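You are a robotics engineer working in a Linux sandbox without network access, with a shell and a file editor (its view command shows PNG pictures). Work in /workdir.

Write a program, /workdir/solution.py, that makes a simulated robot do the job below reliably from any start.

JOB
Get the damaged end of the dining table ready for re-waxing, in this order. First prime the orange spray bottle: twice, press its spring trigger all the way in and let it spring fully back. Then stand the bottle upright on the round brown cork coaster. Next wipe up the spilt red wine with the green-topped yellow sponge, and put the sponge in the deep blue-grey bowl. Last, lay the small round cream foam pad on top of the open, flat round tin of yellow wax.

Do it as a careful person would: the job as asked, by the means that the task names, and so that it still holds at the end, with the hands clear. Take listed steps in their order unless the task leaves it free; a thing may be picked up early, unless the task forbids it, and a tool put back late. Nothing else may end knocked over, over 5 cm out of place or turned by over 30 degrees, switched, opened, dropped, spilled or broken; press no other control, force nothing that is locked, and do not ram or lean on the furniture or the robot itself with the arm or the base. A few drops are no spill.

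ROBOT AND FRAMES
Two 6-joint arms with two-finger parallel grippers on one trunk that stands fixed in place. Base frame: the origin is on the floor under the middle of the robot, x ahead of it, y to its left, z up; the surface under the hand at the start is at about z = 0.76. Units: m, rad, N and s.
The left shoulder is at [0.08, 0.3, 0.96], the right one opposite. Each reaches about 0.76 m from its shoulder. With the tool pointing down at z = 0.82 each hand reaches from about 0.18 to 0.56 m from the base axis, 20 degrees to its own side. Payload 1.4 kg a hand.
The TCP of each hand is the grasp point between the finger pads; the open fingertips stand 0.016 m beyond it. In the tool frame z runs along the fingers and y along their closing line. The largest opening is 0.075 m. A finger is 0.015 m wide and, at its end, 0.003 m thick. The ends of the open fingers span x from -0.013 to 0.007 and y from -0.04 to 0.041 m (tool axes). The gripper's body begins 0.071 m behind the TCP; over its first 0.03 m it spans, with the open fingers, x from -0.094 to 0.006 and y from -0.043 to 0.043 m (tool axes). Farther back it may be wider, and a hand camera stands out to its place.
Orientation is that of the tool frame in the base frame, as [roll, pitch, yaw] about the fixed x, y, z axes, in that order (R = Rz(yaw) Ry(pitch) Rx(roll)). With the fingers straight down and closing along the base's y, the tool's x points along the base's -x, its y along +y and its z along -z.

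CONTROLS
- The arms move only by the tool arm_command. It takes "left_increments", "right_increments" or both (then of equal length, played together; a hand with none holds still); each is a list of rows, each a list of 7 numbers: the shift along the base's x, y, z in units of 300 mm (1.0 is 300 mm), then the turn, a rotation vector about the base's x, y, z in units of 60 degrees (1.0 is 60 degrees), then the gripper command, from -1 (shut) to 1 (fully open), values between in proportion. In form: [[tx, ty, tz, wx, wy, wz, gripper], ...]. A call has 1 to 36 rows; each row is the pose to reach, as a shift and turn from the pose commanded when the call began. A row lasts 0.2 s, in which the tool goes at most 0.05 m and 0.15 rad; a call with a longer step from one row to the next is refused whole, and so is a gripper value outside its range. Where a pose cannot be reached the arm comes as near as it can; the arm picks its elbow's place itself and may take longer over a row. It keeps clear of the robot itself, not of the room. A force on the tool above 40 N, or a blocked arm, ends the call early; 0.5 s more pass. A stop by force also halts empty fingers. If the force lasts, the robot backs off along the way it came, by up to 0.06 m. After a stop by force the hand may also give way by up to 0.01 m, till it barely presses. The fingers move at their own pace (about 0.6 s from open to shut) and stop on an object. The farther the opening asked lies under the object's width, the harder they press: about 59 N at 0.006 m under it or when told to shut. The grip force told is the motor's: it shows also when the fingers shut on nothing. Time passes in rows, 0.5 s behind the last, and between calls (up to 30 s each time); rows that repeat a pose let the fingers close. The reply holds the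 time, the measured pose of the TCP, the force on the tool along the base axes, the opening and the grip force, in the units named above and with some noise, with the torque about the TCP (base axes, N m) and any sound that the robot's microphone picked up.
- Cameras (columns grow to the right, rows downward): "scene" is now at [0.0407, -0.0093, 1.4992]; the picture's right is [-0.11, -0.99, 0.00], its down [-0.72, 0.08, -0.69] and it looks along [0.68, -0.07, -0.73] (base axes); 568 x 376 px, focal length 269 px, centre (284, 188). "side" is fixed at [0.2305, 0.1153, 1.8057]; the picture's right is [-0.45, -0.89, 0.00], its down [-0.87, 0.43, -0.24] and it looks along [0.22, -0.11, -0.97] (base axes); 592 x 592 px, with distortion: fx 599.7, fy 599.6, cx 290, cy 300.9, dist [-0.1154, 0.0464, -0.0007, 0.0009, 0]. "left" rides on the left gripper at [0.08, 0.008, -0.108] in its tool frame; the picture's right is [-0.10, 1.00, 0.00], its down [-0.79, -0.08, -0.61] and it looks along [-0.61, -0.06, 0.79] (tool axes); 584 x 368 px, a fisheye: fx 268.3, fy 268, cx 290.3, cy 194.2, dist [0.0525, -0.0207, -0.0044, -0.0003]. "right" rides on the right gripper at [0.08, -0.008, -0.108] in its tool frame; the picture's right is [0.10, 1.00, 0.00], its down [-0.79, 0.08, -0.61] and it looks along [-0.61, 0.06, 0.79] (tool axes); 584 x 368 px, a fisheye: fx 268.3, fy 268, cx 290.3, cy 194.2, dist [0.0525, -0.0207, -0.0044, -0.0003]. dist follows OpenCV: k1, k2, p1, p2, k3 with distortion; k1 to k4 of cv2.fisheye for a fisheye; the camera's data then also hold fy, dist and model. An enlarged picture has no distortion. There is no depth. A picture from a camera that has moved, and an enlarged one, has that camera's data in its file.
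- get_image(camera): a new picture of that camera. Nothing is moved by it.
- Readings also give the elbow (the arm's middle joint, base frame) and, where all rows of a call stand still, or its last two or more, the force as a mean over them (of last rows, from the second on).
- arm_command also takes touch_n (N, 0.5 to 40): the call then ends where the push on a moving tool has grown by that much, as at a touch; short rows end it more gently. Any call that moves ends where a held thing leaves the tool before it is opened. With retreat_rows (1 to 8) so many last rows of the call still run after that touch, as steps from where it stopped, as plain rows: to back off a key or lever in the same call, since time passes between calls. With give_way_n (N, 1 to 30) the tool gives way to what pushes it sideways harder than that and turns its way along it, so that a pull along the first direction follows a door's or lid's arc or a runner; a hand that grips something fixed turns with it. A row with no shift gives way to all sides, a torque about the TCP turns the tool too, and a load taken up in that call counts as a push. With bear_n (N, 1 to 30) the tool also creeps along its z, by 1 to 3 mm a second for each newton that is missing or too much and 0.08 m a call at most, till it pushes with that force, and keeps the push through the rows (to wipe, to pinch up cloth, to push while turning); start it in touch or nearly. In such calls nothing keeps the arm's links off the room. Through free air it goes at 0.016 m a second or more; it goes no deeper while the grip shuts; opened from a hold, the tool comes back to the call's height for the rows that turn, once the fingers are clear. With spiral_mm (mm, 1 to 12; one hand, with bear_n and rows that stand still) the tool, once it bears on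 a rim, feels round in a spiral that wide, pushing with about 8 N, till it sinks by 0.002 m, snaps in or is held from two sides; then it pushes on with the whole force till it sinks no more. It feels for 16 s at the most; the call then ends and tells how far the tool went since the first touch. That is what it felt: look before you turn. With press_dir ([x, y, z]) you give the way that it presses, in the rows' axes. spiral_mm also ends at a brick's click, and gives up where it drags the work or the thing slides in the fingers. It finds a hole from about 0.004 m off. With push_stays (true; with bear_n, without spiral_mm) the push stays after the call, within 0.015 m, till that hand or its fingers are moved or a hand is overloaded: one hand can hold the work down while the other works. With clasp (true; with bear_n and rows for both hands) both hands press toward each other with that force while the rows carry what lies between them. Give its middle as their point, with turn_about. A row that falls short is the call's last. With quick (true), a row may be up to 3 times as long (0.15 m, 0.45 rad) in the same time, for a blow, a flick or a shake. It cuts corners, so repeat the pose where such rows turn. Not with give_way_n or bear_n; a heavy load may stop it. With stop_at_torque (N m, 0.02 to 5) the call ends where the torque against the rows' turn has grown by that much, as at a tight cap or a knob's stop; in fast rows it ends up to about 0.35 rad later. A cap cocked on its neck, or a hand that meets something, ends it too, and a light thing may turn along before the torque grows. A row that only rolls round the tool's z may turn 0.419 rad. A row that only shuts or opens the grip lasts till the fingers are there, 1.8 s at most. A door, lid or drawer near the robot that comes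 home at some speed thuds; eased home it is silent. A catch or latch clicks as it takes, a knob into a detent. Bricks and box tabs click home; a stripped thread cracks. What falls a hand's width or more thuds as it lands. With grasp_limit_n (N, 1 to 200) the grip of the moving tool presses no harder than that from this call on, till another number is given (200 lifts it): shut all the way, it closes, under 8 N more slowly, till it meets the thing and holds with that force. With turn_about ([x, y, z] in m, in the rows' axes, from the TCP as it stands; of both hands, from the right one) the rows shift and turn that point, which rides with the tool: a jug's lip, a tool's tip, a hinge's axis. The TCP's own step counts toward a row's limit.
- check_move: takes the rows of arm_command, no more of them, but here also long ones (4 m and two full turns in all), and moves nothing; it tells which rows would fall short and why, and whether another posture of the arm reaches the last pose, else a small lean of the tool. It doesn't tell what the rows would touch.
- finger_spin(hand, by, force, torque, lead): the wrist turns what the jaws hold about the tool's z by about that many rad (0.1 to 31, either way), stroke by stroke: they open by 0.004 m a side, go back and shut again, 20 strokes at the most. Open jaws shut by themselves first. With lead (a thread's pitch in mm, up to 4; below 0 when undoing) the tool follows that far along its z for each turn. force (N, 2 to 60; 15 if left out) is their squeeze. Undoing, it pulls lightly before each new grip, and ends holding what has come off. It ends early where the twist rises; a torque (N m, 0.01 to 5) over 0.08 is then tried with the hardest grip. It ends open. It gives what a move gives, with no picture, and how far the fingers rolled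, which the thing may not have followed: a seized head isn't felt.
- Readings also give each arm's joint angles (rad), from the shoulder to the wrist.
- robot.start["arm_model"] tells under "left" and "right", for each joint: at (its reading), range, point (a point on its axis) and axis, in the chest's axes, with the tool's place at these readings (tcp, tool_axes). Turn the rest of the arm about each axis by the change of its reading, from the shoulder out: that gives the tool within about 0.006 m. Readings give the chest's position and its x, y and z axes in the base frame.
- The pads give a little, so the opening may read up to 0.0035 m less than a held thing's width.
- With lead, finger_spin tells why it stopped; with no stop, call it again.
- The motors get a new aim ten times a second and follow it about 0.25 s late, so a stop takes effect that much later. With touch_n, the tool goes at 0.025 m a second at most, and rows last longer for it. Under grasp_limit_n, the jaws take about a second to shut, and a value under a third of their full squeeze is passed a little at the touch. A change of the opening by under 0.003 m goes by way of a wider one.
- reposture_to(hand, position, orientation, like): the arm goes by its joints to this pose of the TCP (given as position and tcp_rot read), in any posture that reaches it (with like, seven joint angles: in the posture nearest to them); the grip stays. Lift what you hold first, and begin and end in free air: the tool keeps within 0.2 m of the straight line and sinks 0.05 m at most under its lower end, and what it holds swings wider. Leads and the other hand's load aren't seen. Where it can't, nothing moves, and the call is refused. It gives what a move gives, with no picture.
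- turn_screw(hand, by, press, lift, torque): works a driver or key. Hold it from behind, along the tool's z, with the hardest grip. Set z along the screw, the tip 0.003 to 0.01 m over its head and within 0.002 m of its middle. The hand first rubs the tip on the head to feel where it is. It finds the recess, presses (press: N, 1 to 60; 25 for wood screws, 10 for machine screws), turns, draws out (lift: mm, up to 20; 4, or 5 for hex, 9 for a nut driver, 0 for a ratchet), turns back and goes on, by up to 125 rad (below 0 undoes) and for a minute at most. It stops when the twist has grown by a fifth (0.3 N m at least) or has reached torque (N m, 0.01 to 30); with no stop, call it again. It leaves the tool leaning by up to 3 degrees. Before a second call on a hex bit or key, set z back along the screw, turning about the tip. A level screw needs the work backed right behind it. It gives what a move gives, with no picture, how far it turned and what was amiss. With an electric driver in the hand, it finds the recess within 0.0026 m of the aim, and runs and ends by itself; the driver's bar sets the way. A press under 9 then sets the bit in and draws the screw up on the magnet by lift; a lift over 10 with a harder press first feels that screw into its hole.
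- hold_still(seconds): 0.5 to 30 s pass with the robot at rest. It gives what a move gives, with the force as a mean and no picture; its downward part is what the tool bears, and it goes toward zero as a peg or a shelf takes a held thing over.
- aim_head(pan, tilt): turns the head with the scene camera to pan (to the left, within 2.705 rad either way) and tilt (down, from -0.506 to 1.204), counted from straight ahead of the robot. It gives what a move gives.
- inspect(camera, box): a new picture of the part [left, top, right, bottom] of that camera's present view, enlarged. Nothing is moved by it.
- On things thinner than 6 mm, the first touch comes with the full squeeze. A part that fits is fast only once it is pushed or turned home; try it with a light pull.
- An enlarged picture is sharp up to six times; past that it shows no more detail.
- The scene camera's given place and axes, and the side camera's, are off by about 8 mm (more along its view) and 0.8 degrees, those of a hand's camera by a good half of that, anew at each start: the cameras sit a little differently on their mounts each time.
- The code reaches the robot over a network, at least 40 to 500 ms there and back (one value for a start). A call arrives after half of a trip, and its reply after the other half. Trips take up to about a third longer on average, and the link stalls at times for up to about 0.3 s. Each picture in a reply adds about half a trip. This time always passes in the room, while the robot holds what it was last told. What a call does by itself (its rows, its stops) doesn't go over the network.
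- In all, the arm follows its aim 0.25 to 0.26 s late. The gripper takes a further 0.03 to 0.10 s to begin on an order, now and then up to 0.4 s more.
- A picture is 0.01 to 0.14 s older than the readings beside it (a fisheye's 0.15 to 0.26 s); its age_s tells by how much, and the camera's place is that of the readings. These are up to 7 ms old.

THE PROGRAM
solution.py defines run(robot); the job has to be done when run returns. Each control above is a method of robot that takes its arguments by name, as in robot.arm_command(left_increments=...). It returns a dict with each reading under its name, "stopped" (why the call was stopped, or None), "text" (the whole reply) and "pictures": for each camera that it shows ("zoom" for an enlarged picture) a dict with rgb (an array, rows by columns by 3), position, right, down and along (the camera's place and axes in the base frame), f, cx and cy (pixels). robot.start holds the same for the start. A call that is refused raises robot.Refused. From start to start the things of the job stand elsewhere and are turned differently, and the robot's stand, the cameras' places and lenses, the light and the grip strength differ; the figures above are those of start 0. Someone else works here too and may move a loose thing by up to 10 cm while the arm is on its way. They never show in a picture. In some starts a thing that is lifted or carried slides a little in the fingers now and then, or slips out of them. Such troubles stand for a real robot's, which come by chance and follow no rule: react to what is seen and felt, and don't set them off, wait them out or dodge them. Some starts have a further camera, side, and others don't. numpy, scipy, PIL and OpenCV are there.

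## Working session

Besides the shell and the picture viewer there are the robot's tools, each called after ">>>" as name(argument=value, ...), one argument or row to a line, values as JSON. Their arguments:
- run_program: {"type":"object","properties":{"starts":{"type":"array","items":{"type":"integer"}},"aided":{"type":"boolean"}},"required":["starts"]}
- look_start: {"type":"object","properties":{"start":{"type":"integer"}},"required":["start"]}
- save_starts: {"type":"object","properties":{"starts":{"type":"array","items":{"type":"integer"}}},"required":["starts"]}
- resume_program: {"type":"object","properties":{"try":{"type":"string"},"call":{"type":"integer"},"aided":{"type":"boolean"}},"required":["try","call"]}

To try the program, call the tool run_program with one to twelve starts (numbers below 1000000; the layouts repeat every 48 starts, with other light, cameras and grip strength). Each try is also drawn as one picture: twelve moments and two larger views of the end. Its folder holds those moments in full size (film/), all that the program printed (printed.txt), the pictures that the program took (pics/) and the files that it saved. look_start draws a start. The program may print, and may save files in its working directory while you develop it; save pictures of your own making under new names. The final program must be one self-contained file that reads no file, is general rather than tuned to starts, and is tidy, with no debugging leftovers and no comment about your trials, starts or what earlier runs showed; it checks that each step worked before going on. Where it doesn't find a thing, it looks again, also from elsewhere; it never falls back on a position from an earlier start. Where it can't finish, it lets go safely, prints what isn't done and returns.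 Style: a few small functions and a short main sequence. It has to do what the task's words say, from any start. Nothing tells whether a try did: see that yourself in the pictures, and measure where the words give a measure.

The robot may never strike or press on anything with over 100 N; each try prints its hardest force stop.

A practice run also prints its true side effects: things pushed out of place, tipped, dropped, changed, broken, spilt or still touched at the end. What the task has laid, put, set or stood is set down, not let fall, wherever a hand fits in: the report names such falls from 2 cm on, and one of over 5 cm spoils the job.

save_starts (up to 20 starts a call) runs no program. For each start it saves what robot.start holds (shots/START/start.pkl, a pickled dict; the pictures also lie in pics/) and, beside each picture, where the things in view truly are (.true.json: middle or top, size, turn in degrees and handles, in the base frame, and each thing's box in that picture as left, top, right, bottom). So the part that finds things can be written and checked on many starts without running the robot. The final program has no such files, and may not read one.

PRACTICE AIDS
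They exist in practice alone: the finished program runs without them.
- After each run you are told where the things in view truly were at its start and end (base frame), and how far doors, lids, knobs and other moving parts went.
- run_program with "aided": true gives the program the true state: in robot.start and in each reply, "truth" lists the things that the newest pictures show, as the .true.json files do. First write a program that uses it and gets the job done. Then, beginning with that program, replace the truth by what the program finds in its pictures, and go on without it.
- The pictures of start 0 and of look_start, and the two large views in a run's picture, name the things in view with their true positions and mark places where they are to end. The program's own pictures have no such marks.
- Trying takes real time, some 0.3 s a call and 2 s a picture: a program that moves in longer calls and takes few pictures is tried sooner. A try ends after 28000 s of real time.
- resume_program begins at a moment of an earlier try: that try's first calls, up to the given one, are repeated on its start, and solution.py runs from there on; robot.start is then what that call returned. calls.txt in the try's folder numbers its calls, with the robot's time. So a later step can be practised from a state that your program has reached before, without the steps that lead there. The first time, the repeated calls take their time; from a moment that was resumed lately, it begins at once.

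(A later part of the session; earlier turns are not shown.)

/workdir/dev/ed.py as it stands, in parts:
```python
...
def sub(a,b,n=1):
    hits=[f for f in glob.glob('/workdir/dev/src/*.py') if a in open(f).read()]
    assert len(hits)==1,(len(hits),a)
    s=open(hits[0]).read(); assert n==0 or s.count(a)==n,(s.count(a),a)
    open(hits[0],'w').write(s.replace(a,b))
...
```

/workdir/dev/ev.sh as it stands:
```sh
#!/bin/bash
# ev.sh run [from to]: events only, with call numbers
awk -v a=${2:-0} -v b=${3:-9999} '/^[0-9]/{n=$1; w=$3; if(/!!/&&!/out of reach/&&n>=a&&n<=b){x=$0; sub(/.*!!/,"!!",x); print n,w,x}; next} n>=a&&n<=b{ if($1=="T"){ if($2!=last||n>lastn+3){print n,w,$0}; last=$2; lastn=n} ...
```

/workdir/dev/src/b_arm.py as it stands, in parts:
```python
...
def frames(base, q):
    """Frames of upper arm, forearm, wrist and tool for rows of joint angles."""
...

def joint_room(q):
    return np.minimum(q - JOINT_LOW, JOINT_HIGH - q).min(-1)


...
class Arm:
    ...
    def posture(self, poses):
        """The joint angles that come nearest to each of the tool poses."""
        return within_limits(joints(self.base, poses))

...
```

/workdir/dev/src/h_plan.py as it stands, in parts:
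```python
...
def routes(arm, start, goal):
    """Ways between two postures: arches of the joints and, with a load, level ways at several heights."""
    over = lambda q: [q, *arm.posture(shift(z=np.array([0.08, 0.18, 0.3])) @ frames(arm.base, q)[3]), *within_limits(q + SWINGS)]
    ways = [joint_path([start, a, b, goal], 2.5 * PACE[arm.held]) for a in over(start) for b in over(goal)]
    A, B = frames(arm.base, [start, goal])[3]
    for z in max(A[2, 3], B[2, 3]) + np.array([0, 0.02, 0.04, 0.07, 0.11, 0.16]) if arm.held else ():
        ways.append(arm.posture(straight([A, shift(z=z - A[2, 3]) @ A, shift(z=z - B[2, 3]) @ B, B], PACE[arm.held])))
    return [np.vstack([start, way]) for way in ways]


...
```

```bash
cd /workdir/runs && for r in 02[3-8]_*; do grep -h "Trying\|Not done" $r/printed.txt | cut -c1-150 | sed "s/^/$r: /" | sort | uniq -c; done | sed 's/  */ /g'
```

```text
 1 024_185: Not done: prime the bottle; stand the bottle on the coaster; find the spill; wipe up the wine; put the sponge in the bowl; lay the pad on the tin; lea
 6 024_185: Trying to prime the bottle: the bottle was not found
 1 024_start185: Not done: prime the bottle; stand the bottle on the coaster; find the spill; wipe up the wine; put the sponge in the bowl; lay the pad on the tin; lea
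 6 024_start185: Trying to prime the bottle: the bottle was not found
 1 025_185: Not done: stand the bottle on the coaster; find the spill; wipe up the wine; put the sponge in the bowl; lay the pad on the tin; leave the bottle stan
 6 025_185: Trying to stand the bottle on the coaster: the bottle was not found
 1 025_189: Not done: stand the bottle on the coaster; find the spill; wipe up the wine; put the sponge in the bowl; lay the pad on the tin; leave the bottle stan
 6 025_189: Trying to stand the bottle on the coaster: the bottle cannot be brought to its place with this grip
 1 025_start185: Not done: stand the bottle on the coaster; find the spill; wipe up the wine; put the sponge in the bowl; lay the pad on the tin; leave the bottle stan
 6 025_start185: Trying to stand the bottle on the coaster: the bottle was not found
 1 025_start189: Not done: stand the bottle on the coaster; find the spill; wipe up the wine; put the sponge in the bowl; lay the pad on the tin; leave the bottle stan
 6 025_start189: Trying to stand the bottle on the coaster: the bottle cannot be brought to its place with this grip
 4 026_185: Trying to lay the pad on the tin: the pad is no longer where it was seen
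 1 026_185: Trying to wipe up the wine: stopped in row 3 (left hand): the force on the tool passed its limit at 45 N (the readings are from after the stop); the c
 1 026_185: Trying to wipe up the wine: stopped in row 5 (left hand): the force on the tool passed its limit at 40 N (the readings are from after the stop); the c
 1 026_193: Trying to put the sponge in the bowl: the sponge is not held well
 4 026_start185: Trying to lay the pad on the tin: the pad is no longer where it was seen
 1 026_start185: Trying to wipe up the wine: stopped in row 3 (left hand): the force on the tool passed its limit at 45 N (the readings are from after the stop); the c
 1 026_start185: Trying to wipe up the wine: stopped in row 5 (left hand): the force on the tool passed its limit at 40 N (the readings are from after the stop); the c
 1 026_start193: Trying to put the sponge in the bowl: the sponge is not held well
 1 027_224: Trying to stand the bottle on the coaster: the bottle did not come to rest in the middle of the coaster
 1 027_start224: Trying to stand the bottle on the coaster: the bottle did not come to rest in the middle of the coaster
 2 028_105678: Trying to lay the pad on the tin: the pad is not held well
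 1 028_83456: Not done: lay the pad on the tin; leave the bottle standing on the coaster
 1 028_83456: Trying to lay the pad on the tin: out of reach, approached as far as the arm can: row 1 (row 1: joint 4 at its end (1 is at the shoulder); short by 0.
 5 028_83456: Trying to lay the pad on the tin: out of reach, approached as far as the arm can: row 2 (row 2: joint 4 at its end (1 is at the shoulder); short by 0.
 1 028_83456: Trying to put the sponge in the bowl: out of reach, approached as far as the arm can: row 10 (row 10: joint 4 at its end (1 is at the shoulder); short
 1 028_83456: Trying to stand the bottle on the coaster: the bottle did not come to rest in the middle of the coaster
 2 028_start105678: Trying to lay the pad on the tin: the pad is not held well
 1 028_start83456: Not done: lay the pad on the tin; leave the bottle standing on the coaster
 1 028_start83456: Trying to lay the pad on the tin: out of reach, approached as far as the arm can: row 1 (row 1: joint 4 at its end (1 is at the shoulder); short by 0.
 5 028_start83456: Trying to lay the pad on the tin: out of reach, approached as far as the arm can: row 2 (row 2: joint 4 at its end (1 is at the shoulder); short by 0.
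 1 028_start83456: Trying to put the sponge in the bowl: out of reach, approached as far as the arm can: row 10 (row 10: joint 4 at its end (1 is at the shoulder); short
 1 028_start83456: Trying to stand the bottle on the coaster: the bottle did not come to rest in the middle of the coaster
```

```bash
cd /workdir/dev && cat src/a_geom.py src/b0_shapes.py src/c_view.py src/d_calib.py
```

```text
"""Ready the table's end for waxing: prime and park the spray bottle, wipe up the wine, lay the pad on the wax."""
import contextlib
import copy
import itertools
import re

import cv2
import numpy as np
from scipy import ndimage
from scipy.optimize import least_squares
from scipy.spatial import cKDTree
from scipy.spatial.transform import Rotation

TABLE = 0.76
OPEN = 0.075


class Trouble(Exception):
    """A step did not work out; it may be tried again."""


# ---------------------------------------------------------------- poses (4 x 4 matrices, or stacks of them)

def pose(place=(0, 0, 0), axes=np.eye(3)):
    T = np.zeros(np.broadcast_shapes(np.shape(place)[:-1], np.shape(axes)[:-2]) + (4, 4))
    T[..., :3, :3], T[..., :3, 3], T[..., 3, 3] = axes, place, 1
    return T


def shift(x=0.0, y=0.0, z=0.0):
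    return pose(np.stack(np.broadcast_arrays(x, y, z), -1))


def turn(axis, angle):
    return pose(axes=Rotation.from_rotvec(np.multiply.outer(angle, np.eye(3)["xyz".index(axis)])).as_matrix())


def nudge(six):
    return pose(six[:3], cv2.Rodrigues(np.array(six[3:], float))[0])


def carry(T, points):
    return np.asarray(points) @ T[:3, :3].T + T[:3, 3]


def between(A, B):
    """Shift and rotation vector, in base axes, that lead from pose A to pose B."""
    spin = Rotation.from_matrix(B[..., :3, :3] @ np.swapaxes(A[..., :3, :3], -1, -2))
    return B[..., :3, 3] - A[..., :3, 3], spin.as_rotvec()


def length(vectors):
    return np.linalg.norm(vectors, axis=-1)


inverse = np.linalg.inv


# ---------------------------------------------------------------- the things: coloured convex parts, origin at the foot

def rings(*levels):
    """Points on level rings (z, radius) or ovals (z, half length, half width)."""
    a = np.arange(36) * np.pi / 18
    return np.vstack([np.c_[radii[0] * np.cos(a), radii[-1] * np.sin(a), 0 * a + z] for z, *radii in levels]) / 1000


def slab(half_width, *profile):
    return np.array([(x, y, z) for x, z in profile for y in (-half_width, half_width)]) / 1000


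FINGER_FACE = [("any", [(0, 16), (1.3, 16), (2, 14.5), (6.2, -12), (0.5, -14)]),
               ("any", [(0.5, -10), (6.2, -12), (22, -50), (2.5, -50)]), ("", [(0, -48), (26, -48), (26, -61), (0, -61)])]


def fingers(gap):
    """The faces that the fingers turn to the hand's camera."""
    return [(colour, np.array([(6.5, side * (500 * gap + y), z) for y, z in face]) / 1000)
            for colour, face in FINGER_FACE for side in (1, -1)]


def hand_bodies(gap):
    """Convex bodies that cover the fingers and their rail."""
    finger = np.array([(x, 500 * gap + y, z) for z, far, thick in ((17, -6, 3), (-54, -66, 24), (-66, -80, 24))
                       for x in (7, far) for y in (-0.5, thick)]) / 1000
    return finger, finger * (1, -1, 1), slab(max(45, 500 * gap + 24), (7, -59), (7, -100), (-94, -59), (-94, -100))


CORNERS = np.array([(x, y, 0) for x in (-1, 1) for y in (-1, 1)])
COLLAR = np.array([0, 0, 0.175])
TRIGGER = [("orange", slab(6, (31, 201), (39, 201), (46, 178), (38.5, 176))),
           ("orange", slab(6, (38.5, 179), (46, 179), (44.5, 158), (39, 158)))]
SHAPES = {
    "bottle": [("orange", rings((0, 38, 23), (4, 41, 26), (78, 41, 26), (92, 36.5, 24), (136, 14, 14))),
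               ("orange", rings((130, 13.3), (165, 13.3))), ("orange", rings((162, 16), (180, 16))),
               ("orange", slab(8, (42, 207), (57, 207), (57, 222), (42, 222))),
               ("white", slab(12, (43, 205), (43, 225), (-24, 220), (-32, 215), (-38, 196), (-17, 191), (12, 194))),
               ("white", slab(12, (-38, 197), (-40, 183), (-33, 180), (-15, 193)))] + TRIGGER,
    "sponge": [("green", np.vstack([rings((24, 7), (30, 7), (32, 5)) + c * (0.04, 0.025, 0) for c in CORNERS]))],
    "tin": [("wax", rings((21, 43)))],
    "coaster": [("cork", rings((6, 49.5)))],
    "pad": [("cream", rings((21, 32.5), (24, 28.5))), ("flank", rings((0, 28.5), (3, 32.4), (21.5, 32.2)))],
    "bowl": [("grey", rings((0, 36), (12, 50), (25, 62), (40, 71), (60, 75.5), (85, 80)))],
}
LOAD_BALLS = {"bottle": np.array([(x, 0, z, 27) for x in (-15, 15) for z in (20, 65)] + [(0, 0, 120, 25), (30, 0, 200, 27), (-15, 0, 200, 27)]) / 1000,
              "sponge": np.array([(x, y, 16, 17) for x in (-31, 0, 31) for y in (-16, 16)]) / 1000,
              "pad": np.c_[rings((12, 21))[::6], [0.013] * 6]}
HELD_WIDTH = {"bottle": (0.018, 0.033), "sponge": (0.02, 0.068), "pad": (0.02, 0.068)}
WEIGHTS = {"bottle": 4.2, "sponge": 0.2, "pad": 0.1}
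HOMES = {"bottle": ("coaster", 0.006), "sponge": ("bowl", 0.021), "pad": ("tin", 0.021)}
BLOBS = {"bottle": ("orange", 0.08, 0.042), "sponge": ("green", 0.03, 0.036), "tin": ("wax", 0.021, 0.043),
         "coaster": ("cork", 0.006, 0.05), "pad": ("cream", 0.022, 0.03), "bowl": ("grey", 0.07, 0.078),
         "spill": ("not wood", 0, 0.028)}
SPECKLED = {"coaster": True, "tin": False, "pad": False}
GLARE = (0.7, (0, 0, 248), (180, 90, 255))
COLOURS = {"orange": [(1, (10, 185, 45), (26, 255, 255)), (0.5, (6, 120, 25), (28, 255, 255))],
           "green": [(1, (33, 35, 25), (90, 255, 255)), (0.6, (25, 20, 12), (95, 255, 255))],
           "wax": [(1, (16, 45, 140), (36, 215, 255)), (0.6, (15, 45, 50), (36, 245, 255)), GLARE],
           "cork": [(1, (11, 45, 110), (32, 185, 255)), (0.5, (9, 30, 70), (32, 205, 255)), GLARE],
           "grey": [(1, (0, 0, 45), (180, 50, 245)), (1, (85, 15, 45), (135, 150, 255)), (0.75, (0, 0, 45), (180, 90, 255)),
                    (0.6, (10, 0, 30), (40, 140, 245))],
           "cream": [(1, (0, 0, 170), (180, 80, 255)), (0.8, (11, 0, 110), (180, 150, 255)), (0.5, (0, 0, 110), (180, 150, 255))],
           "white": [(1, (0, 0, 90), (180, 105, 255))], "flank": [(1, (0, 0, 0), (180, 150, 255))],
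           "not wood": [(1, (14, 0, 0), (160, 255, 255))], "any": [(1, (0, 0, 0), (180, 255, 255))]}


# ---------------------------------------------------------------- pictures

BALL = Rotation.create_group("I").apply([0, 0, 1])


class View:
    """A picture and its camera; mount is the measured correction of the camera's given pose."""

    def __init__(self, picture, mount=np.eye(4)):
        self.rgb = picture["rgb"]
        self.given = pose(picture["position"], np.stack([picture[k] for k in ("right", "down", "along")], 1))
        self.pose = self.given @ mount
        self.focal = np.array([picture["f"], picture.get("fy", picture["f"])])
        self.centre = np.array([picture["cx"], picture["cy"]]) - 0.5
        self.fisheye = np.r_[picture["dist"][::-1], 1] if picture.get("model") == "fisheye" else None
        smooth = cv2.GaussianBlur(self.rgb, (0, 0), 0.8)
        self.hsv, self.lab = cv2.cvtColor(smooth, cv2.COLOR_RGB2HSV), cv2.cvtColor(np.float32(smooth / 255), cv2.COLOR_RGB2Lab)
        self.open = np.pad(np.ones(np.subtract(self.rgb.shape[:2], 8), np.float32), 4)

    def pixels(self, points):
        local = (np.asarray(points) - self.pose[:3, 3]) @ self.pose[:3, :3]
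        if self.fisheye is None:
            return self.centre + self.focal * local[..., :2] / np.maximum(local[..., 2:], 0.01)
        off = length(local[..., :2])[..., None] + 1e-9
        angle = np.minimum(np.arctan2(off, local[..., 2:]), 1.5)
        return self.centre + self.focal * local[..., :2] / off * angle * np.polyval(self.fisheye, angle ** 2)

    def rays(self, pixels):
        """Directions, in the camera's axes, of pixels of an undistorted picture."""
        flat = (np.asarray(pixels) - self.centre) / self.focal
        return np.concatenate([flat, np.ones_like(flat[..., :1])], -1)

    def colours(self, points):
        return sample(self.rgb, self.pixels(points))

    def mask(self, colour):
        """For each pixel, the weight of the colour's best range (hue, saturation, value) that it lies in."""
        return np.float32(np.max([weight / 255 * cv2.inRange(self.hsv, low, high) for weight, low, high in COLOURS[colour]], 0))

    def hide(self, points, margin=2):
        """Mark what lies behind a convex body as unseen."""
        if carry(inverse(self.pose), points)[:, 2].max() > 0:
            hull = cv2.convexHull(np.int32(np.clip(self.pixels(points), -2e4, 2e4)))
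            cv2.fillConvexPoly(self.open, hull, 0)
            cv2.polylines(self.open, [hull], True, 0, 2 * margin)

    def hide_balls(self, balls):
        for ball in balls[carry(inverse(self.pose), balls[:, :3])[:, 2] > balls[:, 3]]:
            self.hide(ball[:3] + ball[3] * BALL)


def skin(balls):
    return (balls[:, None, :3] + balls[:, None, 3:] * BALL).reshape(-1, 3)


def sample(image, pixels):
    return cv2.remap(image, pixels.astype(np.float32), None, cv2.INTER_LINEAR)


def on_level(camera, rays, z=TABLE):
    rays = rays @ camera[:3, :3].T
    return camera[:3, 3] + rays * (z - camera[2, 3]) / rays[..., 2:]


def level_grid(middle, half, step, z=TABLE):
    """Points of a level square, laid out as a picture from above with the robot at its lower edge."""
    steps = np.arange(half, -half, -step)
    return np.stack(np.broadcast_arrays(middle[0] + steps[:, None], middle[1] + steps, z), -1)


# ---------------------------------------------------------------- what views from several head poses tell

def calibrate_head(views, middle):
    """The correction of the head camera's pose under which all views agree on the grain of the table."""
    grid = level_grid(middle, 0.5, 0.002)
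    sift = cv2.SIFT_create(contrastThreshold=0.004, edgeThreshold=12)
    marks, pairs = [], []
    for view in views:
        grey = cv2.cvtColor(view.colours(grid), cv2.COLOR_RGB2GRAY)
        keys, looks = sift.detectAndCompute(np.uint8(16 * np.sqrt(grey)), cv2.erode(np.uint8(grey > 0), np.ones((21, 21))))
        marks.append((view, grid[0, 0] - 0.002 * np.array([(k.pt[1], k.pt[0], 0) for k in keys]), looks))
    for (a, spots_a, looks_a), (b, spots_b, looks_b) in itertools.combinations(marks, 2):
        i, j = np.array([(m.queryIdx, m.trainIdx) for m in cv2.BFMatcher(crossCheck=True).match(looks_a, looks_b)]).T
        near = length(spots_a[i] - spots_b[j]) < 0.07
        pairs.append((a.given, a.rays(a.pixels(spots_a[i[near]])), b.given, b.rays(b.pixels(spots_b[j[near]]))))

    def misfit(six):
        out = [six / [8, 8, 12, 14, 14, 14]]
        for A, rays_a, B, rays_b in pairs:
            gap = on_level(A @ nudge(six), rays_a) - on_level(B @ nudge(six), rays_b)
            x, y = (A[:2, 3] - B[:2, 3]) / length(A[:2, 3] - B[:2, 3])
            out.append((gap[:, :2] @ [[x, -y], [y, x]]).ravel())
        return np.concatenate(out)

    six = np.zeros(6)
    for scale in (0.01, 0.002, 0.0006):
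        six = least_squares(misfit, six, loss="cauchy", f_scale=scale).x
    return nudge(six)


def agreement(views, points):
    """How well the views agree on the fine pattern at each point of a level grid."""
    blur = lambda image, width: cv2.GaussianBlur(image, (0, 0), width)
    patterns, seen = [], []
    for view in views:
        pixels = view.pixels(points)
        image = np.sqrt(np.float32(sample(view.rgb, pixels)))
        seen.append(blur(sample(view.open, pixels), 2.5) > 0.97)
        patterns.append((blur(image, 0.6) - blur(image, 2.5)) * seen[-1][..., None])
    own = sum(pattern ** 2 for pattern in patterns).sum(-1)
    shared = (sum(patterns) ** 2).sum(-1) - own
    count = np.float32(sum(seen))
    return blur(shared, 2) / (blur(own * (count - 1), 2) + 0.05) * (count > 2)


def measure_relief(views, middle):
    """The table's outline, and points on what stands above it: each line of sight ends at the height where the views agree best."""
    ground = level_grid(middle, 0.66, 0.003)
    eye = np.mean([view.pose[:3, 3] for view in views], 0)
    raised = lambda height: ground + (eye - ground) * height / (eye[2] - TABLE)
    heights = np.r_[-0.76, -0.5, -0.3, -0.2, -0.1, -0.05, np.arange(-0.02, 0.305, 0.01), 0.33, 0.37, 0.42]
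    scores = np.array([agreement(views, raised(height)) for height in heights])
    level, _ = ndimage.label(ndimage.binary_opening(abs(heights[ndimage.uniform_filter(scores, (1, 9, 9)).argmax(0)]) < 0.015, iterations=3))
    table = ground[(level > 0) & (np.bincount(level.ravel())[level] > 1000)]
    above = (heights > 0.015) & (heights < 0.305)
    best = scores[above].max(0)
    sure = ndimage.binary_opening((best > 0.6) & (1 - best < 0.6 * (1 - scores[~above].max(0))))
    tops = raised(heights[scores.argmax(0)][..., None])[sure]
    return cv2.convexHull(np.float32(table[:, :2])), tops[cKDTree(tops).query(tops, [25])[0][:, 0] < 0.015]
```

```bash
cd /workdir/dev && cat src/e_fit.py src/f_spot.py src/g_scene.py
```

```text
# ---------------------------------------------------------------- fitting a shape's outline to a picture

def outline(view, parts, place, count=260):
    """Points on the shape's silhouette (in its own frame), their outward normals in the picture, and their colours."""
    eye = carry(inverse(place), view.pose[:3, 3])
    sight = np.vstack([points for _, points in parts]).mean(0) - eye
    axes = Rotation.align_vectors([sight], [[0, 0, 1]])[0].as_matrix()
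    flatten = lambda points: np.float32(1000 * (points - eye) @ axes[:, :2] / ((points - eye) @ axes[:, 2:]))
    loops = [points[cv2.convexHull(flatten(points), returnPoints=False)[:, 0]] for _, points in parts]
    hulls = [flatten(loop) for loop in loops]
    spacing = cv2.arcLength(cv2.convexHull(np.vstack(hulls)), True) / count
    screens = [hull for (colour, _), hull in zip(parts, hulls) if colour != "flank"]
    found = []
    for (colour, _), loop, hull in zip(parts, loops, hulls):
        loop = np.vstack([loop, loop[:1]])
        way = np.r_[0, np.cumsum(length(np.diff(flatten(loop), axis=0)))]
        marks = np.arange(spacing / 2, way[-1] - spacing / 4, spacing)
        here, ahead = (np.stack([np.interp(m, way, c) for c in loop.T], 1) for m in (marks, marks + spacing / 4))
        found += [(p, a, colour) for p, a, spot in zip(here, ahead, flatten(here).tolist())
                  if colour and all(cv2.pointPolygonTest(other, spot, False) < 0 for other in screens if other is not hull)]
    points, ahead, colours = map(np.array, zip(*found))
    along = view.pixels(carry(place, ahead)) - view.pixels(carry(place, points))
    return points, along[:, ::-1] * (1, -1) / (length(along)[:, None] + 1e-9), colours


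def edginess(view, spots, normals, colours, width):
    """How much each spot (outline point by trial) looks like the border of something of that colour."""
    normals = normals[:, None]
    step = length(sample(view.lab, spots - width * normals) - sample(view.lab, spots + width * normals))
    inside, outside = np.zeros((2,) + step.shape)
    for colour in set(colours):
        own, mask = colours == colour, view.mask(colour)
        inside[own], outside[own] = (sample(mask, (spots + side * (width + 1.5) * normals)[own]) for side in (-1, 1))
    return np.sqrt(step) * (0.25 + inside) * (1.6 - 0.7 * outside) / 2 * sample(view.open, spots)


def slide(view, parts, place, reach):
    """Score and pose for the best shift of the shape across the line of sight, within reach."""
    points, normals, colours = outline(view, parts, place, 130)
    points = carry(place, points)
    across = Rotation.align_vectors([points.mean(0) - view.pose[:3, 3]], [[0, 0, 1]])[0].as_matrix()[:, :2]
    shifts = np.array(list(itertools.product(np.linspace(-reach, reach, 41), repeat=2))) @ across.T
    trials = view.pixels(points[:, None] + shifts)
    width = max(1.5, length(trials[:, 1] - trials[:, 0]).mean(), np.ptp(trials[:, 0], axis=0).max() / 90)
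    score = np.minimum(edginess(view, trials, normals, colours, width), 5).sum(0)
    score *= (1 - 0.15 * (length(shifts) / reach) ** 2) / (sample(view.open, trials).sum(0) + 0.15 * len(points))
    return score.max(), pose(shifts[score.argmax()]) @ place


def refine(view, parts, slid, guess, spread):
    """Draw the outline onto the edges near it, keeping the pose near the guess by spread (xyz, angles)."""
    points = outline(view, parts, slid)[0]
    middle, spots = pose(carry(guess, points).mean(0)), view.pixels(carry(slid, points))
    placed = lambda x: middle @ nudge(x * spread) @ inverse(middle) @ guess
    seen_at = lambda x: view.pixels(carry(placed(x), points))
    x = least_squares(lambda x: np.r_[(seen_at(x) - spots).ravel() / 20, x], np.zeros(6)).x
    grain = max(1, np.ptp(spots, axis=0).min() / 110)
    for span in np.array([8, 6, 4, 3, 3]) * grain:
        points, normals, colours = outline(view, parts, placed(x))
        offsets = np.linspace(-span, span, 31)
        trials = seen_at(x)[:, None] + offsets[:, None] * normals[:, None]
        edges = edginess(view, trials, normals, colours, 1.0) * (1 - 0.25 * (offsets / span) ** 2)
        spots = trials[np.arange(len(points)), edges.argmax(1)]
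        seen = sample(view.open, trials).min(1) > 0.5
        weights = np.clip(edges.max(1) / 3, 0, 1) * seen
        gaps = lambda x: ((seen_at(x) - spots) * normals).sum(1) / grain
        weights = weights / np.hypot(1, 3 * gaps(x) * grain / span)
        x = least_squares(lambda x: np.r_[gaps(x) * weights / 3, x], x).x
    matched = seen & (abs(gaps(x)) < 1.5) & (edges.max(1) > 1.3)
    return placed(x), matched.sum() / (seen.sum() + 5), seen.mean()


def fit(view, parts, guesses, spread, reach):
    """The shape's pose near one of the guesses, the share of its seen outline that matches, and the share that is seen."""
    trials = sorted(((*slide(view, parts, guess, reach), guess) for guess in guesses), key=lambda trial: -trial[0])
    return max((refine(view, parts, slid, guess, spread) for _, slid, guess in trials[:3]), key=lambda result: result[1])


# ---------------------------------------------------------------- spotting things in a wide picture

def blob_peaks(grid, values, seen, radius, least_seen):
    """Places of the grid where a disc of that radius stands out from its surroundings, best first."""
    step = grid[0, 0, 0] - grid[1, 0, 0]

    def mean_within(size):
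        disc = np.float32(cv2.getStructuringElement(cv2.MORPH_ELLIPSE, (2 * round(size / step) + 1,) * 2))
        total, weight = (cv2.filter2D(layer, -1, disc / disc.sum()) for layer in (values * seen, seen))
        return total / np.maximum(weight, 0.01), abs(weight)

    inner, weight = mean_within(0.9 * radius)
    patch, patch_weight = mean_within(0.014)
    ring = (radius + 0.028) / step * np.exp(2j * np.pi * np.arange(12) / 12)
    outer = np.sort([np.roll(np.where(patch_weight > 0.5, patch, -9), (round(r.real), round(r.imag)), (0, 1)) for r in ring], 0)
    valid = (np.minimum((outer > -9).mean(0), weight) > least_seen) & (outer[-6] > -9)
    score = (inner - outer[-6:].mean(0)) * weight ** 0.3 * valid
    score[np.hypot(grid[..., 0] - 0.06, abs(grid[..., 1]) - 0.3) > 0.86] = 0
    labels, count = ndimage.label((score > 0.97 * ndimage.maximum_filter(score, round(0.08 / step))) & (score > 0.1))
    peaks = [(score[labels == k].max(), grid[labels == k].mean(0)) for k in range(1, count + 1)]
    return [point for _, point in sorted(peaks, key=lambda peak: -peak[0])[:8]]


def spot(view, name, middle, half, step=0.004):
    """Likely places of a thing, by its colour."""
    colour, height, radius = BLOBS[name]
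    grid = level_grid(middle, half, step, TABLE + height)
    pixels = view.pixels(grid)
    seen, coloured = sample(view.open, pixels), sample(view.mask(colour) ** 2, pixels)
    if name == "spill":
        return blob_peaks(grid, wininess(view.colours(grid)), seen * (1 - coloured), radius, 0.7)
    return blob_peaks(grid, coloured, seen, radius, 0.15)


def speckled(view, middle, radius):
    """Whether a level disc has the fine specks of cork."""
    grid = level_grid(middle, radius, 0.001, middle[2])
    shade = cv2.GaussianBlur(np.log(view.colours(grid).sum(-1) + np.float32(30)), (0, 0), 0.7)
    seen = (sample(view.open, view.pixels(grid)) > 0.99) & (length(grid - middle) < radius - 0.007)
    return seen.any() and np.percentile(abs(shade - cv2.GaussianBlur(shade, (0, 0), 3))[seen], 60) > 0.014


def wininess(rgb):
    """Wine darkens the wood and takes most of its green."""
    return np.log(rgb + np.float32(6)) @ np.float32([0.6, -2.3, 1.2])


def wine_in(view, middle):
    """Points of the table around middle, one a square millimetre, that lie in sharp-edged patches of wine."""
    grid = level_grid(middle, 0.09, 0.001)
    level = cv2.medianBlur(wininess(view.colours(grid)), 5)
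    seen = sample(view.open, view.pixels(grid)) > 0.99
    wine = np.zeros_like(seen)
    for limit in np.median(level[seen]) + np.arange(0.15, 0.7, 0.08) if seen.any() else ():
        labels, _ = ndimage.label(ndimage.binary_opening(seen & (level > limit), iterations=2))
        for k in np.setdiff1d(labels, np.r_[0, labels[0], labels[-1], labels[:, 0], labels[:, -1]]):
            depth = ndimage.distance_transform_edt(labels == k) - ndimage.distance_transform_edt(labels != k)
            inner, outer = level[abs(depth - 3) < 1.5], level[(abs(depth + 3) < 1.5) & seen]
            if len(outer) and np.median(inner) - np.percentile(outer, 70) > 0.17:
                wine |= labels == k
    return grid[wine]


def puddle_score(view, wine):
    """A puddle is roundish and has even wood all round it; a shadow clings to what casts it."""
    middle, radius = wine.mean(0), np.sqrt(len(wine) / np.pi)
    ring = middle + rings((0, 1))[:, None] * (radius + np.arange(14, 20)[:, None])
    level = wininess(view.colours(ring)).mean(1)
    seen = sample(view.open, view.pixels(ring)).min(1) > 0.99
    wood = seen & (abs(np.median(wininess(view.colours(wine[None]))) - level - 0.55) < 0.42)
    return np.mean(1000 * length(wine - middle) < radius) ** 3 * wood.sum() / (seen.sum() + 3)


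# ---------------------------------------------------------------- looking

HEAD = (0.04, 0, 1.5)
OVERLOOK = [-0.35, 1.55, 1.45, 0, 0]
PLATE = CORNERS * (0.12, 0.42, 0) + (0.04, 0, 0.893)


class Scene:
    """The robot, what it has seen of the table, and how far the job has got."""

    def __init__(self, robot):
        self.robot = robot
        self.arms = [Arm(robot, "left"), Arm(robot, "right")]
        self.middle = carry(turn("z", robot.start["head pan, tilt"][0]), [0.6, 0, TABLE])
        self.mount = np.eye(4)
        self.table, self.places, self.clutter, self.spill = None, {}, np.zeros((0, 3)), np.zeros((0, 3))
        self.presses = self.wipes = self.failures = 0

    def view(self, camera, box=None):
        """A new picture, with the robot's own body marked as unseen."""
        mount = next((arm.mount for arm in self.arms if arm.side == camera), self.mount)
        reply = self.robot.inspect(camera=camera, box=box) if box else self.robot.get_image(camera=camera)
        view = View(reply["pictures"]["zoom" if box else camera], mount)
        view.camera = camera
        if camera == "scene":
            view.hide(PLATE)
        for arm in self.arms:
            for body in hand_bodies(arm.gap):
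                view.hide(carry(arm.tool, body), 3)
            if arm.side != camera:
                view.hide_balls(arm.balls(arm.q)[0] + [0, 0, 0, 0.006])
            if arm.held:
                view.hide(skin(arm.load(arm.q)[0] + [0, 0, 0, 0.005]))
        return view

    def look_toward(self, point, aside=0.0, tilt=None):
        x, y, z = np.subtract(point, (-0.045, 0, 1.5))
        tilt = tilt or min(np.arctan2(-z, np.hypot(x, y) - 0.08), 1.2)
        self.robot.aim_head(pan=float(np.clip(np.arctan2(y, x) + aside, -2.7, 2.7)), tilt=float(tilt))
        return self.view("scene")

    def close_up(self, wide, point, radius):
        pixels, size = wide.pixels(point + radius * BALL), np.array(wide.rgb.shape[1::-1])
        view = self.view(wide.camera, np.r_[np.clip(pixels.min(0), 0, size - 30), np.clip(pixels.max(0), 30, size)].tolist())
        view.pose = wide.pose @ inverse(wide.given) @ view.given
        return view

    def hide_things(self, view, name):
        """Mark what other things may hide of the named one."""
        screens = set(self.places) - {name, HOMES.get(name, [None])[0], *(arm.held for arm in self.arms)}
        for other in () if name == "bottle" else screens:
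            for _, points in SHAPES[other]:
                view.hide(carry(self.places[other], points), 1 + int(view.focal[0] / 250))
        return view

    def on_table(self, point, margin=-0.12):
        """The outline is that of the part seen, so the table may go on beyond it."""
        return cv2.pointPolygonTest(self.table, point[:2].tolist(), True) > margin

    def level(self, name, point):
        """The height of what a thing seen at this point stands on."""
        support, height = HOMES.get(name, (None, 0))
        return TABLE + height * (support in self.places and length(point[:2] - self.places[support][:2, 3]) < 0.055)

    def keep(self, name, place):
        """Note where a thing is; its own relief no longer counts as clutter."""
        self.places[name] = place
        own = np.vstack([points for _, points in SHAPES[name]])
        off = self.clutter - place[:3, 3]
        self.clutter = self.clutter[(length(off[:, :2]) > length(own[:, :2]).max() + 0.025) | (off[:, 2] > own[:, 2].max() + 0.04)]
        return place


def calibrate_hand(scene, arm):
    """Correct the hand camera's given pose by where it sees the fingers."""
    for swing in (0, 0.5, -0.5):
        arm.play(frames(arm.base, REST + [0, 0, 0, 0, swing, 0])[3][[0, 0, 0]])
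        view = View(scene.robot.get_image(camera=arm.side)["pictures"][arm.side])
        guesses = pose(np.outer(np.linspace(-0.02, 0.02, 9), view.pose[:3, 2])) @ arm.tool
        seen, match, _ = fit(view, fingers(arm.gap), guesses, [0.008] * 3 + [0.012] * 3, 0.018)
        dbg("fingers", arm.side, (inverse(arm.tool) @ seen)[:3, 3], match)
        if match > 0.6:
            arm.mount = inverse(view.pose) @ arm.tool @ inverse(seen) @ view.pose
            return


def survey(scene):
    """Raise the arms out of sight, calibrate the cameras and map the table."""
    for arm in scene.arms:
        arm.jaws(0.025, 10)
        arm.line(shift(z=max(0, TABLE + 0.29 - arm.aim[2, 3])) @ arm.aim)
        arm.play(frames(arm.base, joint_path([arm.q, REST]))[3])
        arm.jaws(OPEN)
        calibrate_hand(scene, arm)
    wide = scene.look_toward(scene.middle)
    likely = [point for name in SHAPES for point in spot(wide, name, scene.middle, 0.7)[:1]]
    scene.middle = np.r_[np.median(likely + [scene.middle], 0)[:2], TABLE]
    views = [scene.look_toward(scene.middle, aside, tilt)
             for aside, tilt in ((0.8, 0.85), (0.45, 0.6), (0.3, 1.2), (-0.3, 1.2), (-0.45, 0.6), (-0.8, 0.85))]
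    scene.mount = calibrate_head(views, scene.middle)
    for view in views:
        view.pose = view.given @ scene.mount
    scene.table, scene.clutter = measure_relief(views, 1.15 * scene.middle)
    keep("relief", scene.clutter)
    keep("table", scene.table)
    keep("mounts", [scene.mount] + [arm.mount for arm in scene.arms])
    wide = scene.look_toward(scene.middle)
    for name in SHAPES:
        search(scene, wide, name, scene.middle, 0.7)
    search_spill(scene, wide)


def search(scene, wide, name, middle, half, least=0.5):
    """Enlarge the likely places of a wide picture and note where the thing's outline matches; tells whether it does anywhere."""
    headings = {"bottle": 24, "sponge": 12}.get(name, 1)
    turns, best, found = turn("z", np.arange(headings) * np.pi / 12), least - 0.08 * (headings > 1), None
    last = [carry(scene.places[name], [0, 0, BLOBS[name][1]])] if name in scene.places else []
    for point in filter(scene.on_table, last + spot(scene.hide_things(wide, name), name, middle, half)):
        view = scene.hide_things(scene.close_up(wide, point, 0.16 if name == "bottle" else BLOBS[name][2] + 0.06), name)
        level = scene.level(name, point)
        rise, slant = (0.015, 0.08) if name == "sponge" and level > TABLE else (0.002, 0.005 if wide.camera == "scene" else 0.05)
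        spread = [0.03, 0.03, rise, slant, slant, 0.001 if headings == 1 else 0.4]
        place, match, share = fit(view, SHAPES[name], shift(*point[:2], level) @ turns, spread, 0.04)
        dbg("search", name, point, place[:3, 3], match, share, speckled(view, carry(place, [0, 0, BLOBS[name][1]]), BLOBS[name][2]))
        unmoved = any(length(place[:2, 3] - before[:2]) < 0.012 for before in last)
        match *= 1 if unmoved else min(1, share / 0.35)
        if name in SPECKLED and speckled(view, carry(place, [0, 0, BLOBS[name][1]]), BLOBS[name][2]) != SPECKLED[name]:
            match *= 0.55
        if match > best:
            best, found = match, upright(place, np.zeros(3))
        if best > 0.65:
            break
    if found is not None:
        scene.keep(name, found)
    return found is not None


def search_spill(scene, wide):
    """Enlarge the likely places of a wide picture and take the one most like a puddle of wine; tells whether one is."""
    screened = cKDTree(on_level(pose(wide.pose[:3, 3]), scene.clutter - wide.pose[:3, 3]))
    points = spot(scene.hide_things(wide, "spill"), "spill", scene.middle, 0.5)
    best = least = 0.3
    margin = 0.03 - 0.02 * scene.failures
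    for point in [point for point in points if scene.on_table(point, margin) and screened.query(point)[0] > 0.02][:4]:
        view = scene.hide_things(scene.close_up(wide, point, 0.13), "spill")
        wine = wine_in(view, point)
        wine = wine[length(wine - point) < 0.06]
        score = puddle_score(view, wine) if len(wine) > 800 else 0
        dbg("spill", point, len(wine), score)
        keep("spill", (point, view.pose, view.open))
        if score > best:
            best, scene.spill = score, wine
        if best > 0.55:
            break
    return best > least


def hand_view(scene, arm, name, middle):
    """A picture from the hand, with the error of the hand's readings taken out by where it sees some other thing."""
    view = scene.view(arm.side)
    for other in sorted(set(scene.places) - {name, arm.held}, key=lambda other: length(scene.places[other][:3, 3] - middle)):
        place, centre = scene.places[other], [0, 0, BLOBS[other][1]]
        seen, match, share = fit(view, SHAPES[other], [place], [0.05] * 6, 0.07)
        dbg("anchor", other, carry(seen, centre) - carry(place, centre), match, share)
        if match * share > 0.6:
            sights = [[carry(each, centre) - view.pose[:3, 3]] for each in (place, seen)]
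            view.pose[:3, :3] = Rotation.align_vectors(*sights)[0].as_matrix() @ view.pose[:3, :3]
            break
    return view


def find(scene, name):
    """Where the thing is now. If it is not seen at once, look again: with the head turned, then from each hand."""
    middle = scene.places[name][:3, 3] if name in scene.places else scene.middle
    shows = lambda wide, half: search_spill(scene, wide) if name == "spill" else search(scene, wide, name, middle, half)
    found = any(shows(scene.look_toward(middle, aside), half) for aside, half in ((0, 0.35), (0.5, 0.7), (-0.5, 0.7)))
    for arm in sorted(scene.arms, key=lambda arm: not arm.held):
        if not found and arm.held:
            found = shows(hand_view(scene, arm, name, middle), 0.35)
        elif not found:
            travel(scene, arm, np.r_[np.arctan2(*(middle - arm.base)[1::-1]), OVERLOOK])
            found = shows(hand_view(scene, arm, name, middle), 0.5)
            travel(scene, arm, REST)
    if not found:
        raise Trouble(f"the {name} was not found")
    return scene.places.get(name)


def moved(scene, name):
    """Whether the head, looking past the arm, clearly sees the thing away from where it was."""
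    trial, before = copy.copy(scene), scene.places[name][:3, 3]
    trial.places = dict(scene.places)
    search(trial, scene.look_toward(before), name, before, 0.2, 0.65)
    dbg("moved", name, trial.places[name][:3, 3] - before)
    return 0.015 < length(trial.places[name][:3, 3] - before) < 0.13


def track(scene, arm, name, place, point, reach=0.04):
    """The thing's pose as the hand's camera sees it, or None. The hand may be turned, as seen about one of the thing's points."""
    arm.play([arm.aim])
    view, tall = scene.view(arm.side), name == "bottle"
    about = pose(carry(place, point), view.pose[:3, :3])
    errors = reach * np.array(list(itertools.product((0, -3, 3), (0, -2.5, 2.5, -5, 5))) if tall else [(0, 0)])
    guesses = [about @ nudge([0, 0, 0, pitch, 0, roll]) @ inverse(about) @ place for pitch, roll in errors]
    spread = [0.015, 0.015, 0.012 if tall else 0.007, 0.06, 0.06, 0.06 if name in ("bottle", "sponge") else 0.001]
    seen, match, share = fit(view, SHAPES[name], guesses, spread, reach if tall else min(reach, 0.025))
    dbg("track", name, carry(seen, point) - carry(place, point), np.degrees(between(place, seen)[1]).round(), match, share)
    keep("track", (name, arm.side, place, seen, view.open))
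    return seen if match > max(0.44 - 0.04 * scene.failures, 0.3) else None


def upright(place, point):
    return pose(carry(place, point)) @ turn("z", np.arctan2(place[1, 0], place[0, 0])) @ pose(-point)
```

```bash
cd /workdir/dev && cp -r src src_ctx6 && cat ed.py && cat > /tmp/e.py <<'E'
import sys; sys.path.insert(0,'/workdir/dev')
from ed import *
sub('h_plan','''    return [np.vstack([start, way]) for way in ways]
''','''    return [np.vstack([start, way]) for way in ways if wrist_radius(way).min() >= min(0.06, wrist_radius(ways[0]).min())]
''')
sub('b_arm','''def joint_room(q):''','''def wrist_radius(q):
    """How far the wrist stands ahead of the arm's upright axis. Near or behind it, a pose no longer tells the posture."""
    return frames(np.zeros(3), q * [0, 1, 1, 1, 1, 1])[2][:, 0, 3]


def joint_room(q):''')
E
python3 /tmp/e.py; cat fin.py | head -40
```

```text
import glob
def sub(a,b,n=1):
    hits=[f for f in glob.glob('/workdir/dev/src/*.py') if a in open(f).read()]
    assert len(hits)==1,(len(hits),a)
    s=open(hits[0]).read(); assert n==0 or s.count(a)==n,(s.count(a),a)
    open(hits[0],'w').write(s.replace(a,b))
def func(name,new):
    """replace a top-level def or a method"""
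    import re
    hits=[(f,m) for f in glob.glob('/workdir/dev/src/*.py') for m in re.finditer(r'^( *)def %s\('%name,open(f).read(),re.M)]
    assert len(hits)==1,(len(hits),name)
    f,m=hits[0]; s=open(f).read(); ind=len(m.group(1))
    e=re.search(r'\n+(?=^ {0,%d}\S)|\n*\Z'%ind,s[m.end():],re.M)
    open(f,'w').write(s[:m.start()]+new.strip('\n')+s[m.end()+e.start():] if new else s[:m.start()]+s[m.end()+e.end():])
from lib import *
import os,multiprocessing as mp
def go(d):
    L=log(os.path.basename(d)); T={}; side=None
    for t,r in L:
        if isinstance(r,dict):
            for x in r.get('truth',[]): T[x['name']]=dict(x,centre=x.get('centre',x.get('top')))
    g=[l.split() for l in open(d+'/trace.txt') if '# grip bottle' in l]
    if not g: return
    side,k=g[-1][3],int(g[-1][4]); b=true_pose(T[NAMES['bottle']]); c=np.array(T['coaster']['centre']); base=np.array([.06,.3 if side=='left' else -.3]); u=(c[:2]-base)/length(c[:2]-base); o=(b[:3,3]-c)[:2]
    return d[8:11]+d[-3:],side[0],k//55,(k%55)//5*10-10,round(1000*o@u),round(1000*o@[-u[1],u[0]]),round(1000*o@b[:2,0])
with mp.Pool(2) as p: R=[r for r in p.map(go,sorted(sum((glob.glob('../runs/'+a) for a in sys.argv[1:]),[]))) if r and abs(r[4])+abs(r[5])<60]
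print('; '.join(' '.join(map(str,r[1:])) for r in sorted(R,key=lambda r:r[2:4]))); print(np.mean([r[4:] for r in R],0),np.std([r[4:] for r in R],0))Traceback (most recent call last):
  File "/tmp/e.py", line 3, in <module>
    sub('h_plan','''    return [np.vstack([start, way]) for way in ways]
    ~~~^^^^^^^^^^^^^^^^^^^^^^^^^^^^^^^^^^^^^^^^^^^^^^^^^^^^^^^^^^^^^^^^^
    ''','''    return [np.vstack([start, way]) for way in ways if wrist_radius(way).min() >= min(0.06, wrist_radius(ways[0]).min())]
    ^^^^^^^^^^^^^^^^^^^^^^^^^^^^^^^^^^^^^^^^^^^^^^^^^^^^^^^^^^^^^^^^^^^^^^^^^^^^^^^^^^^^^^^^^^^^^^^^^^^^^^^^^^^^^^^^^^^^^^^^^^^^^^^^
    ''')
    ^^^^
  File "/workdir/dev/ed.py", line 4, in sub
    assert len(hits)==1,(len(hits),a)
           ^^^^^^^^^^^^
AssertionError: (0, 'h_plan')
```

```bash
cd /workdir/dev && sed -i "s/sub('h_plan',/sub(/; s/sub('b_arm',/sub(/" /tmp/e.py && python3 /tmp/e.py && grep -n "wrist_radius" src/*.py | cut -c1-100; ./ev.sh 028_83456 40 175 | head -70; ls ../runs/028_83456
```

```text
src/b_arm.py:41:def wrist_radius(q):
src/h_plan.py:56:    return [np.vstack([start, way]) for way in ways if wrist_radius(way).min() >= m
44 # moved bottle [-. -.001 .]
47 # track bottle [.016 .01 -.008] [4. -. -.] .73 .985
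52 # track bottle [-.002 -.001 -.001] [-. 3. 1.] .737 .948
57 # track bottle [-.003 -.001 -.001] [-2. 2. -.] .758 .824
57 # straddle [-. -.004 -.001]
62 # track bottle [-.004 -.002 -.005] [-3. 2. .] .735 .809
62 # straddle [.001 -.004 -.005]
63 prime_bottle>press>jaws !! ['heard: click']
64 # press .051 True
68 # track bottle [-.002 -.006 -.006] [-3. 1. -1.] .733 .829
68 # straddle [.005 -.004 -.006]
74 # track bottle [-.004 -.001 -.005] [-1. 1. -1.] .726 .814
74 # straddle [. -.004 -.005]
75 prime_bottle>press>jaws !! ['heard: click']
76 # press .05 True
80 # track bottle [-.002 -.007 -.004] [-2. 2. -2.] .789 .826
80 # straddle [.006 -.005 -.003]
83 # track bottle [-.004 -.001 -.002] [-2. 1. -2.] .736 .821
83 # straddle [-.001 -.004 -.002]
92 # at home bottle .256
95 # direct [6.679 8.556]
95 # relay 6.716 [.347 -.029 .76]
95 # grip bottle left 27 [[-.781 .209 1.75 .535 .279 .348]]
99 # moved bottle [-.001 . .001]
102 # track bottle [.005 .002 -.011] [2. 2. -.] .727 .677
106 # track bottle [.003 .002 .001] [2. 3. .] .632 .709
112 # bring 1.802 [[-.064 .313 1.541 1.025 .655 1.155]] [.007 .005 -.01]
117 # moved coaster [.002 . -.003]
131 # at home bottle .019
131 # TROUBLE the bottle did not come to rest in the middle of the coaster
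137 # at home bottle .019
140 # direct [6.687 8.571]
140 # relay 7.033 [.529 .097 .76]
140 # grip bottle left 27 [[-.014 .334 1.508 1.071 .666 1.211]]
145 # moved bottle [. . -.]
147 # track bottle [.003 -.005 -.003] [3. 3. .] .786 .692
150 # track bottle [.001 .001 -.002] [-. 3. -.] .665 .716
156 # bring 1.788 [[-.063 .318 1.535 1.027 .655 1.156]] [.003 -.004 -.004]
160 # moved coaster [.001 -. -.001]
174 # at home bottle .005
calls.txt
film
film.png
log.pkl
pics
printed.txt
solution.py
trace.txt
```

```bash
cd /workdir/runs && for n in bottle sponge pad; do echo $n; for r in 02[0-8]_[0-9]*; do grep "# at home $n" $r/trace.txt | awk '{v=$NF*1000; if(v<60) printf "%d/", v} END{printf " "}'; done; echo; done
```

```text
bottle
12/11/ 5/5/ 17/18/9/9/ 9/8/ 6/6/ 10/9/ 3/3/ 14/13/ 4/4/ 4/4/ 6/7/ 4/4/ 6/6/   10/10/   0/0/ 5/6/ 6/6/ 2/3/  13/13/  5/5/ 4/4/  6/6/ 5/5/ 3/3/ 6/6/ 6/5/ 4/9/ 10/9/ 3/2/ 5/5/ 17/17/4/4/ 8/9/ 1/1/ 2/2/ 5/12/ 5/4/ 15/15/ 14/13/ 8/8/ 11/11/ 2/2/ 19/19/5/ 6/6/ 
sponge
2/ 10/ 5/ 3/ 9/ 2/ 4/ 1/ 4/ 1/ 6/ 2/ 2/   7/   5/ 34/ 5/ 1/  4/  1/ 5/  3/ 7/ 4/ 3/ 3/ 8/ 8/ 1/ 5/ 1/ 2/ 7/ 5/ 4/ 2/ 2/ 2/ 2/ 16/ 1/ 1/ 6/ 
pad
5/ 8/ 5/ 2/ 1/ 7/ 4/ 2/ 3/ 4/ 6/ 3/ 4/   3/   2/ 12/ 6/ 4/  3/  1/ 4/  6/ 4/ 4/ 2/ 3/ 2/ 6/ 10/ 13/ 15/ 11/ 3/ 5/ 3/ 16/ 10/ 8/ 8/ 4/ 6/  11/ 
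```

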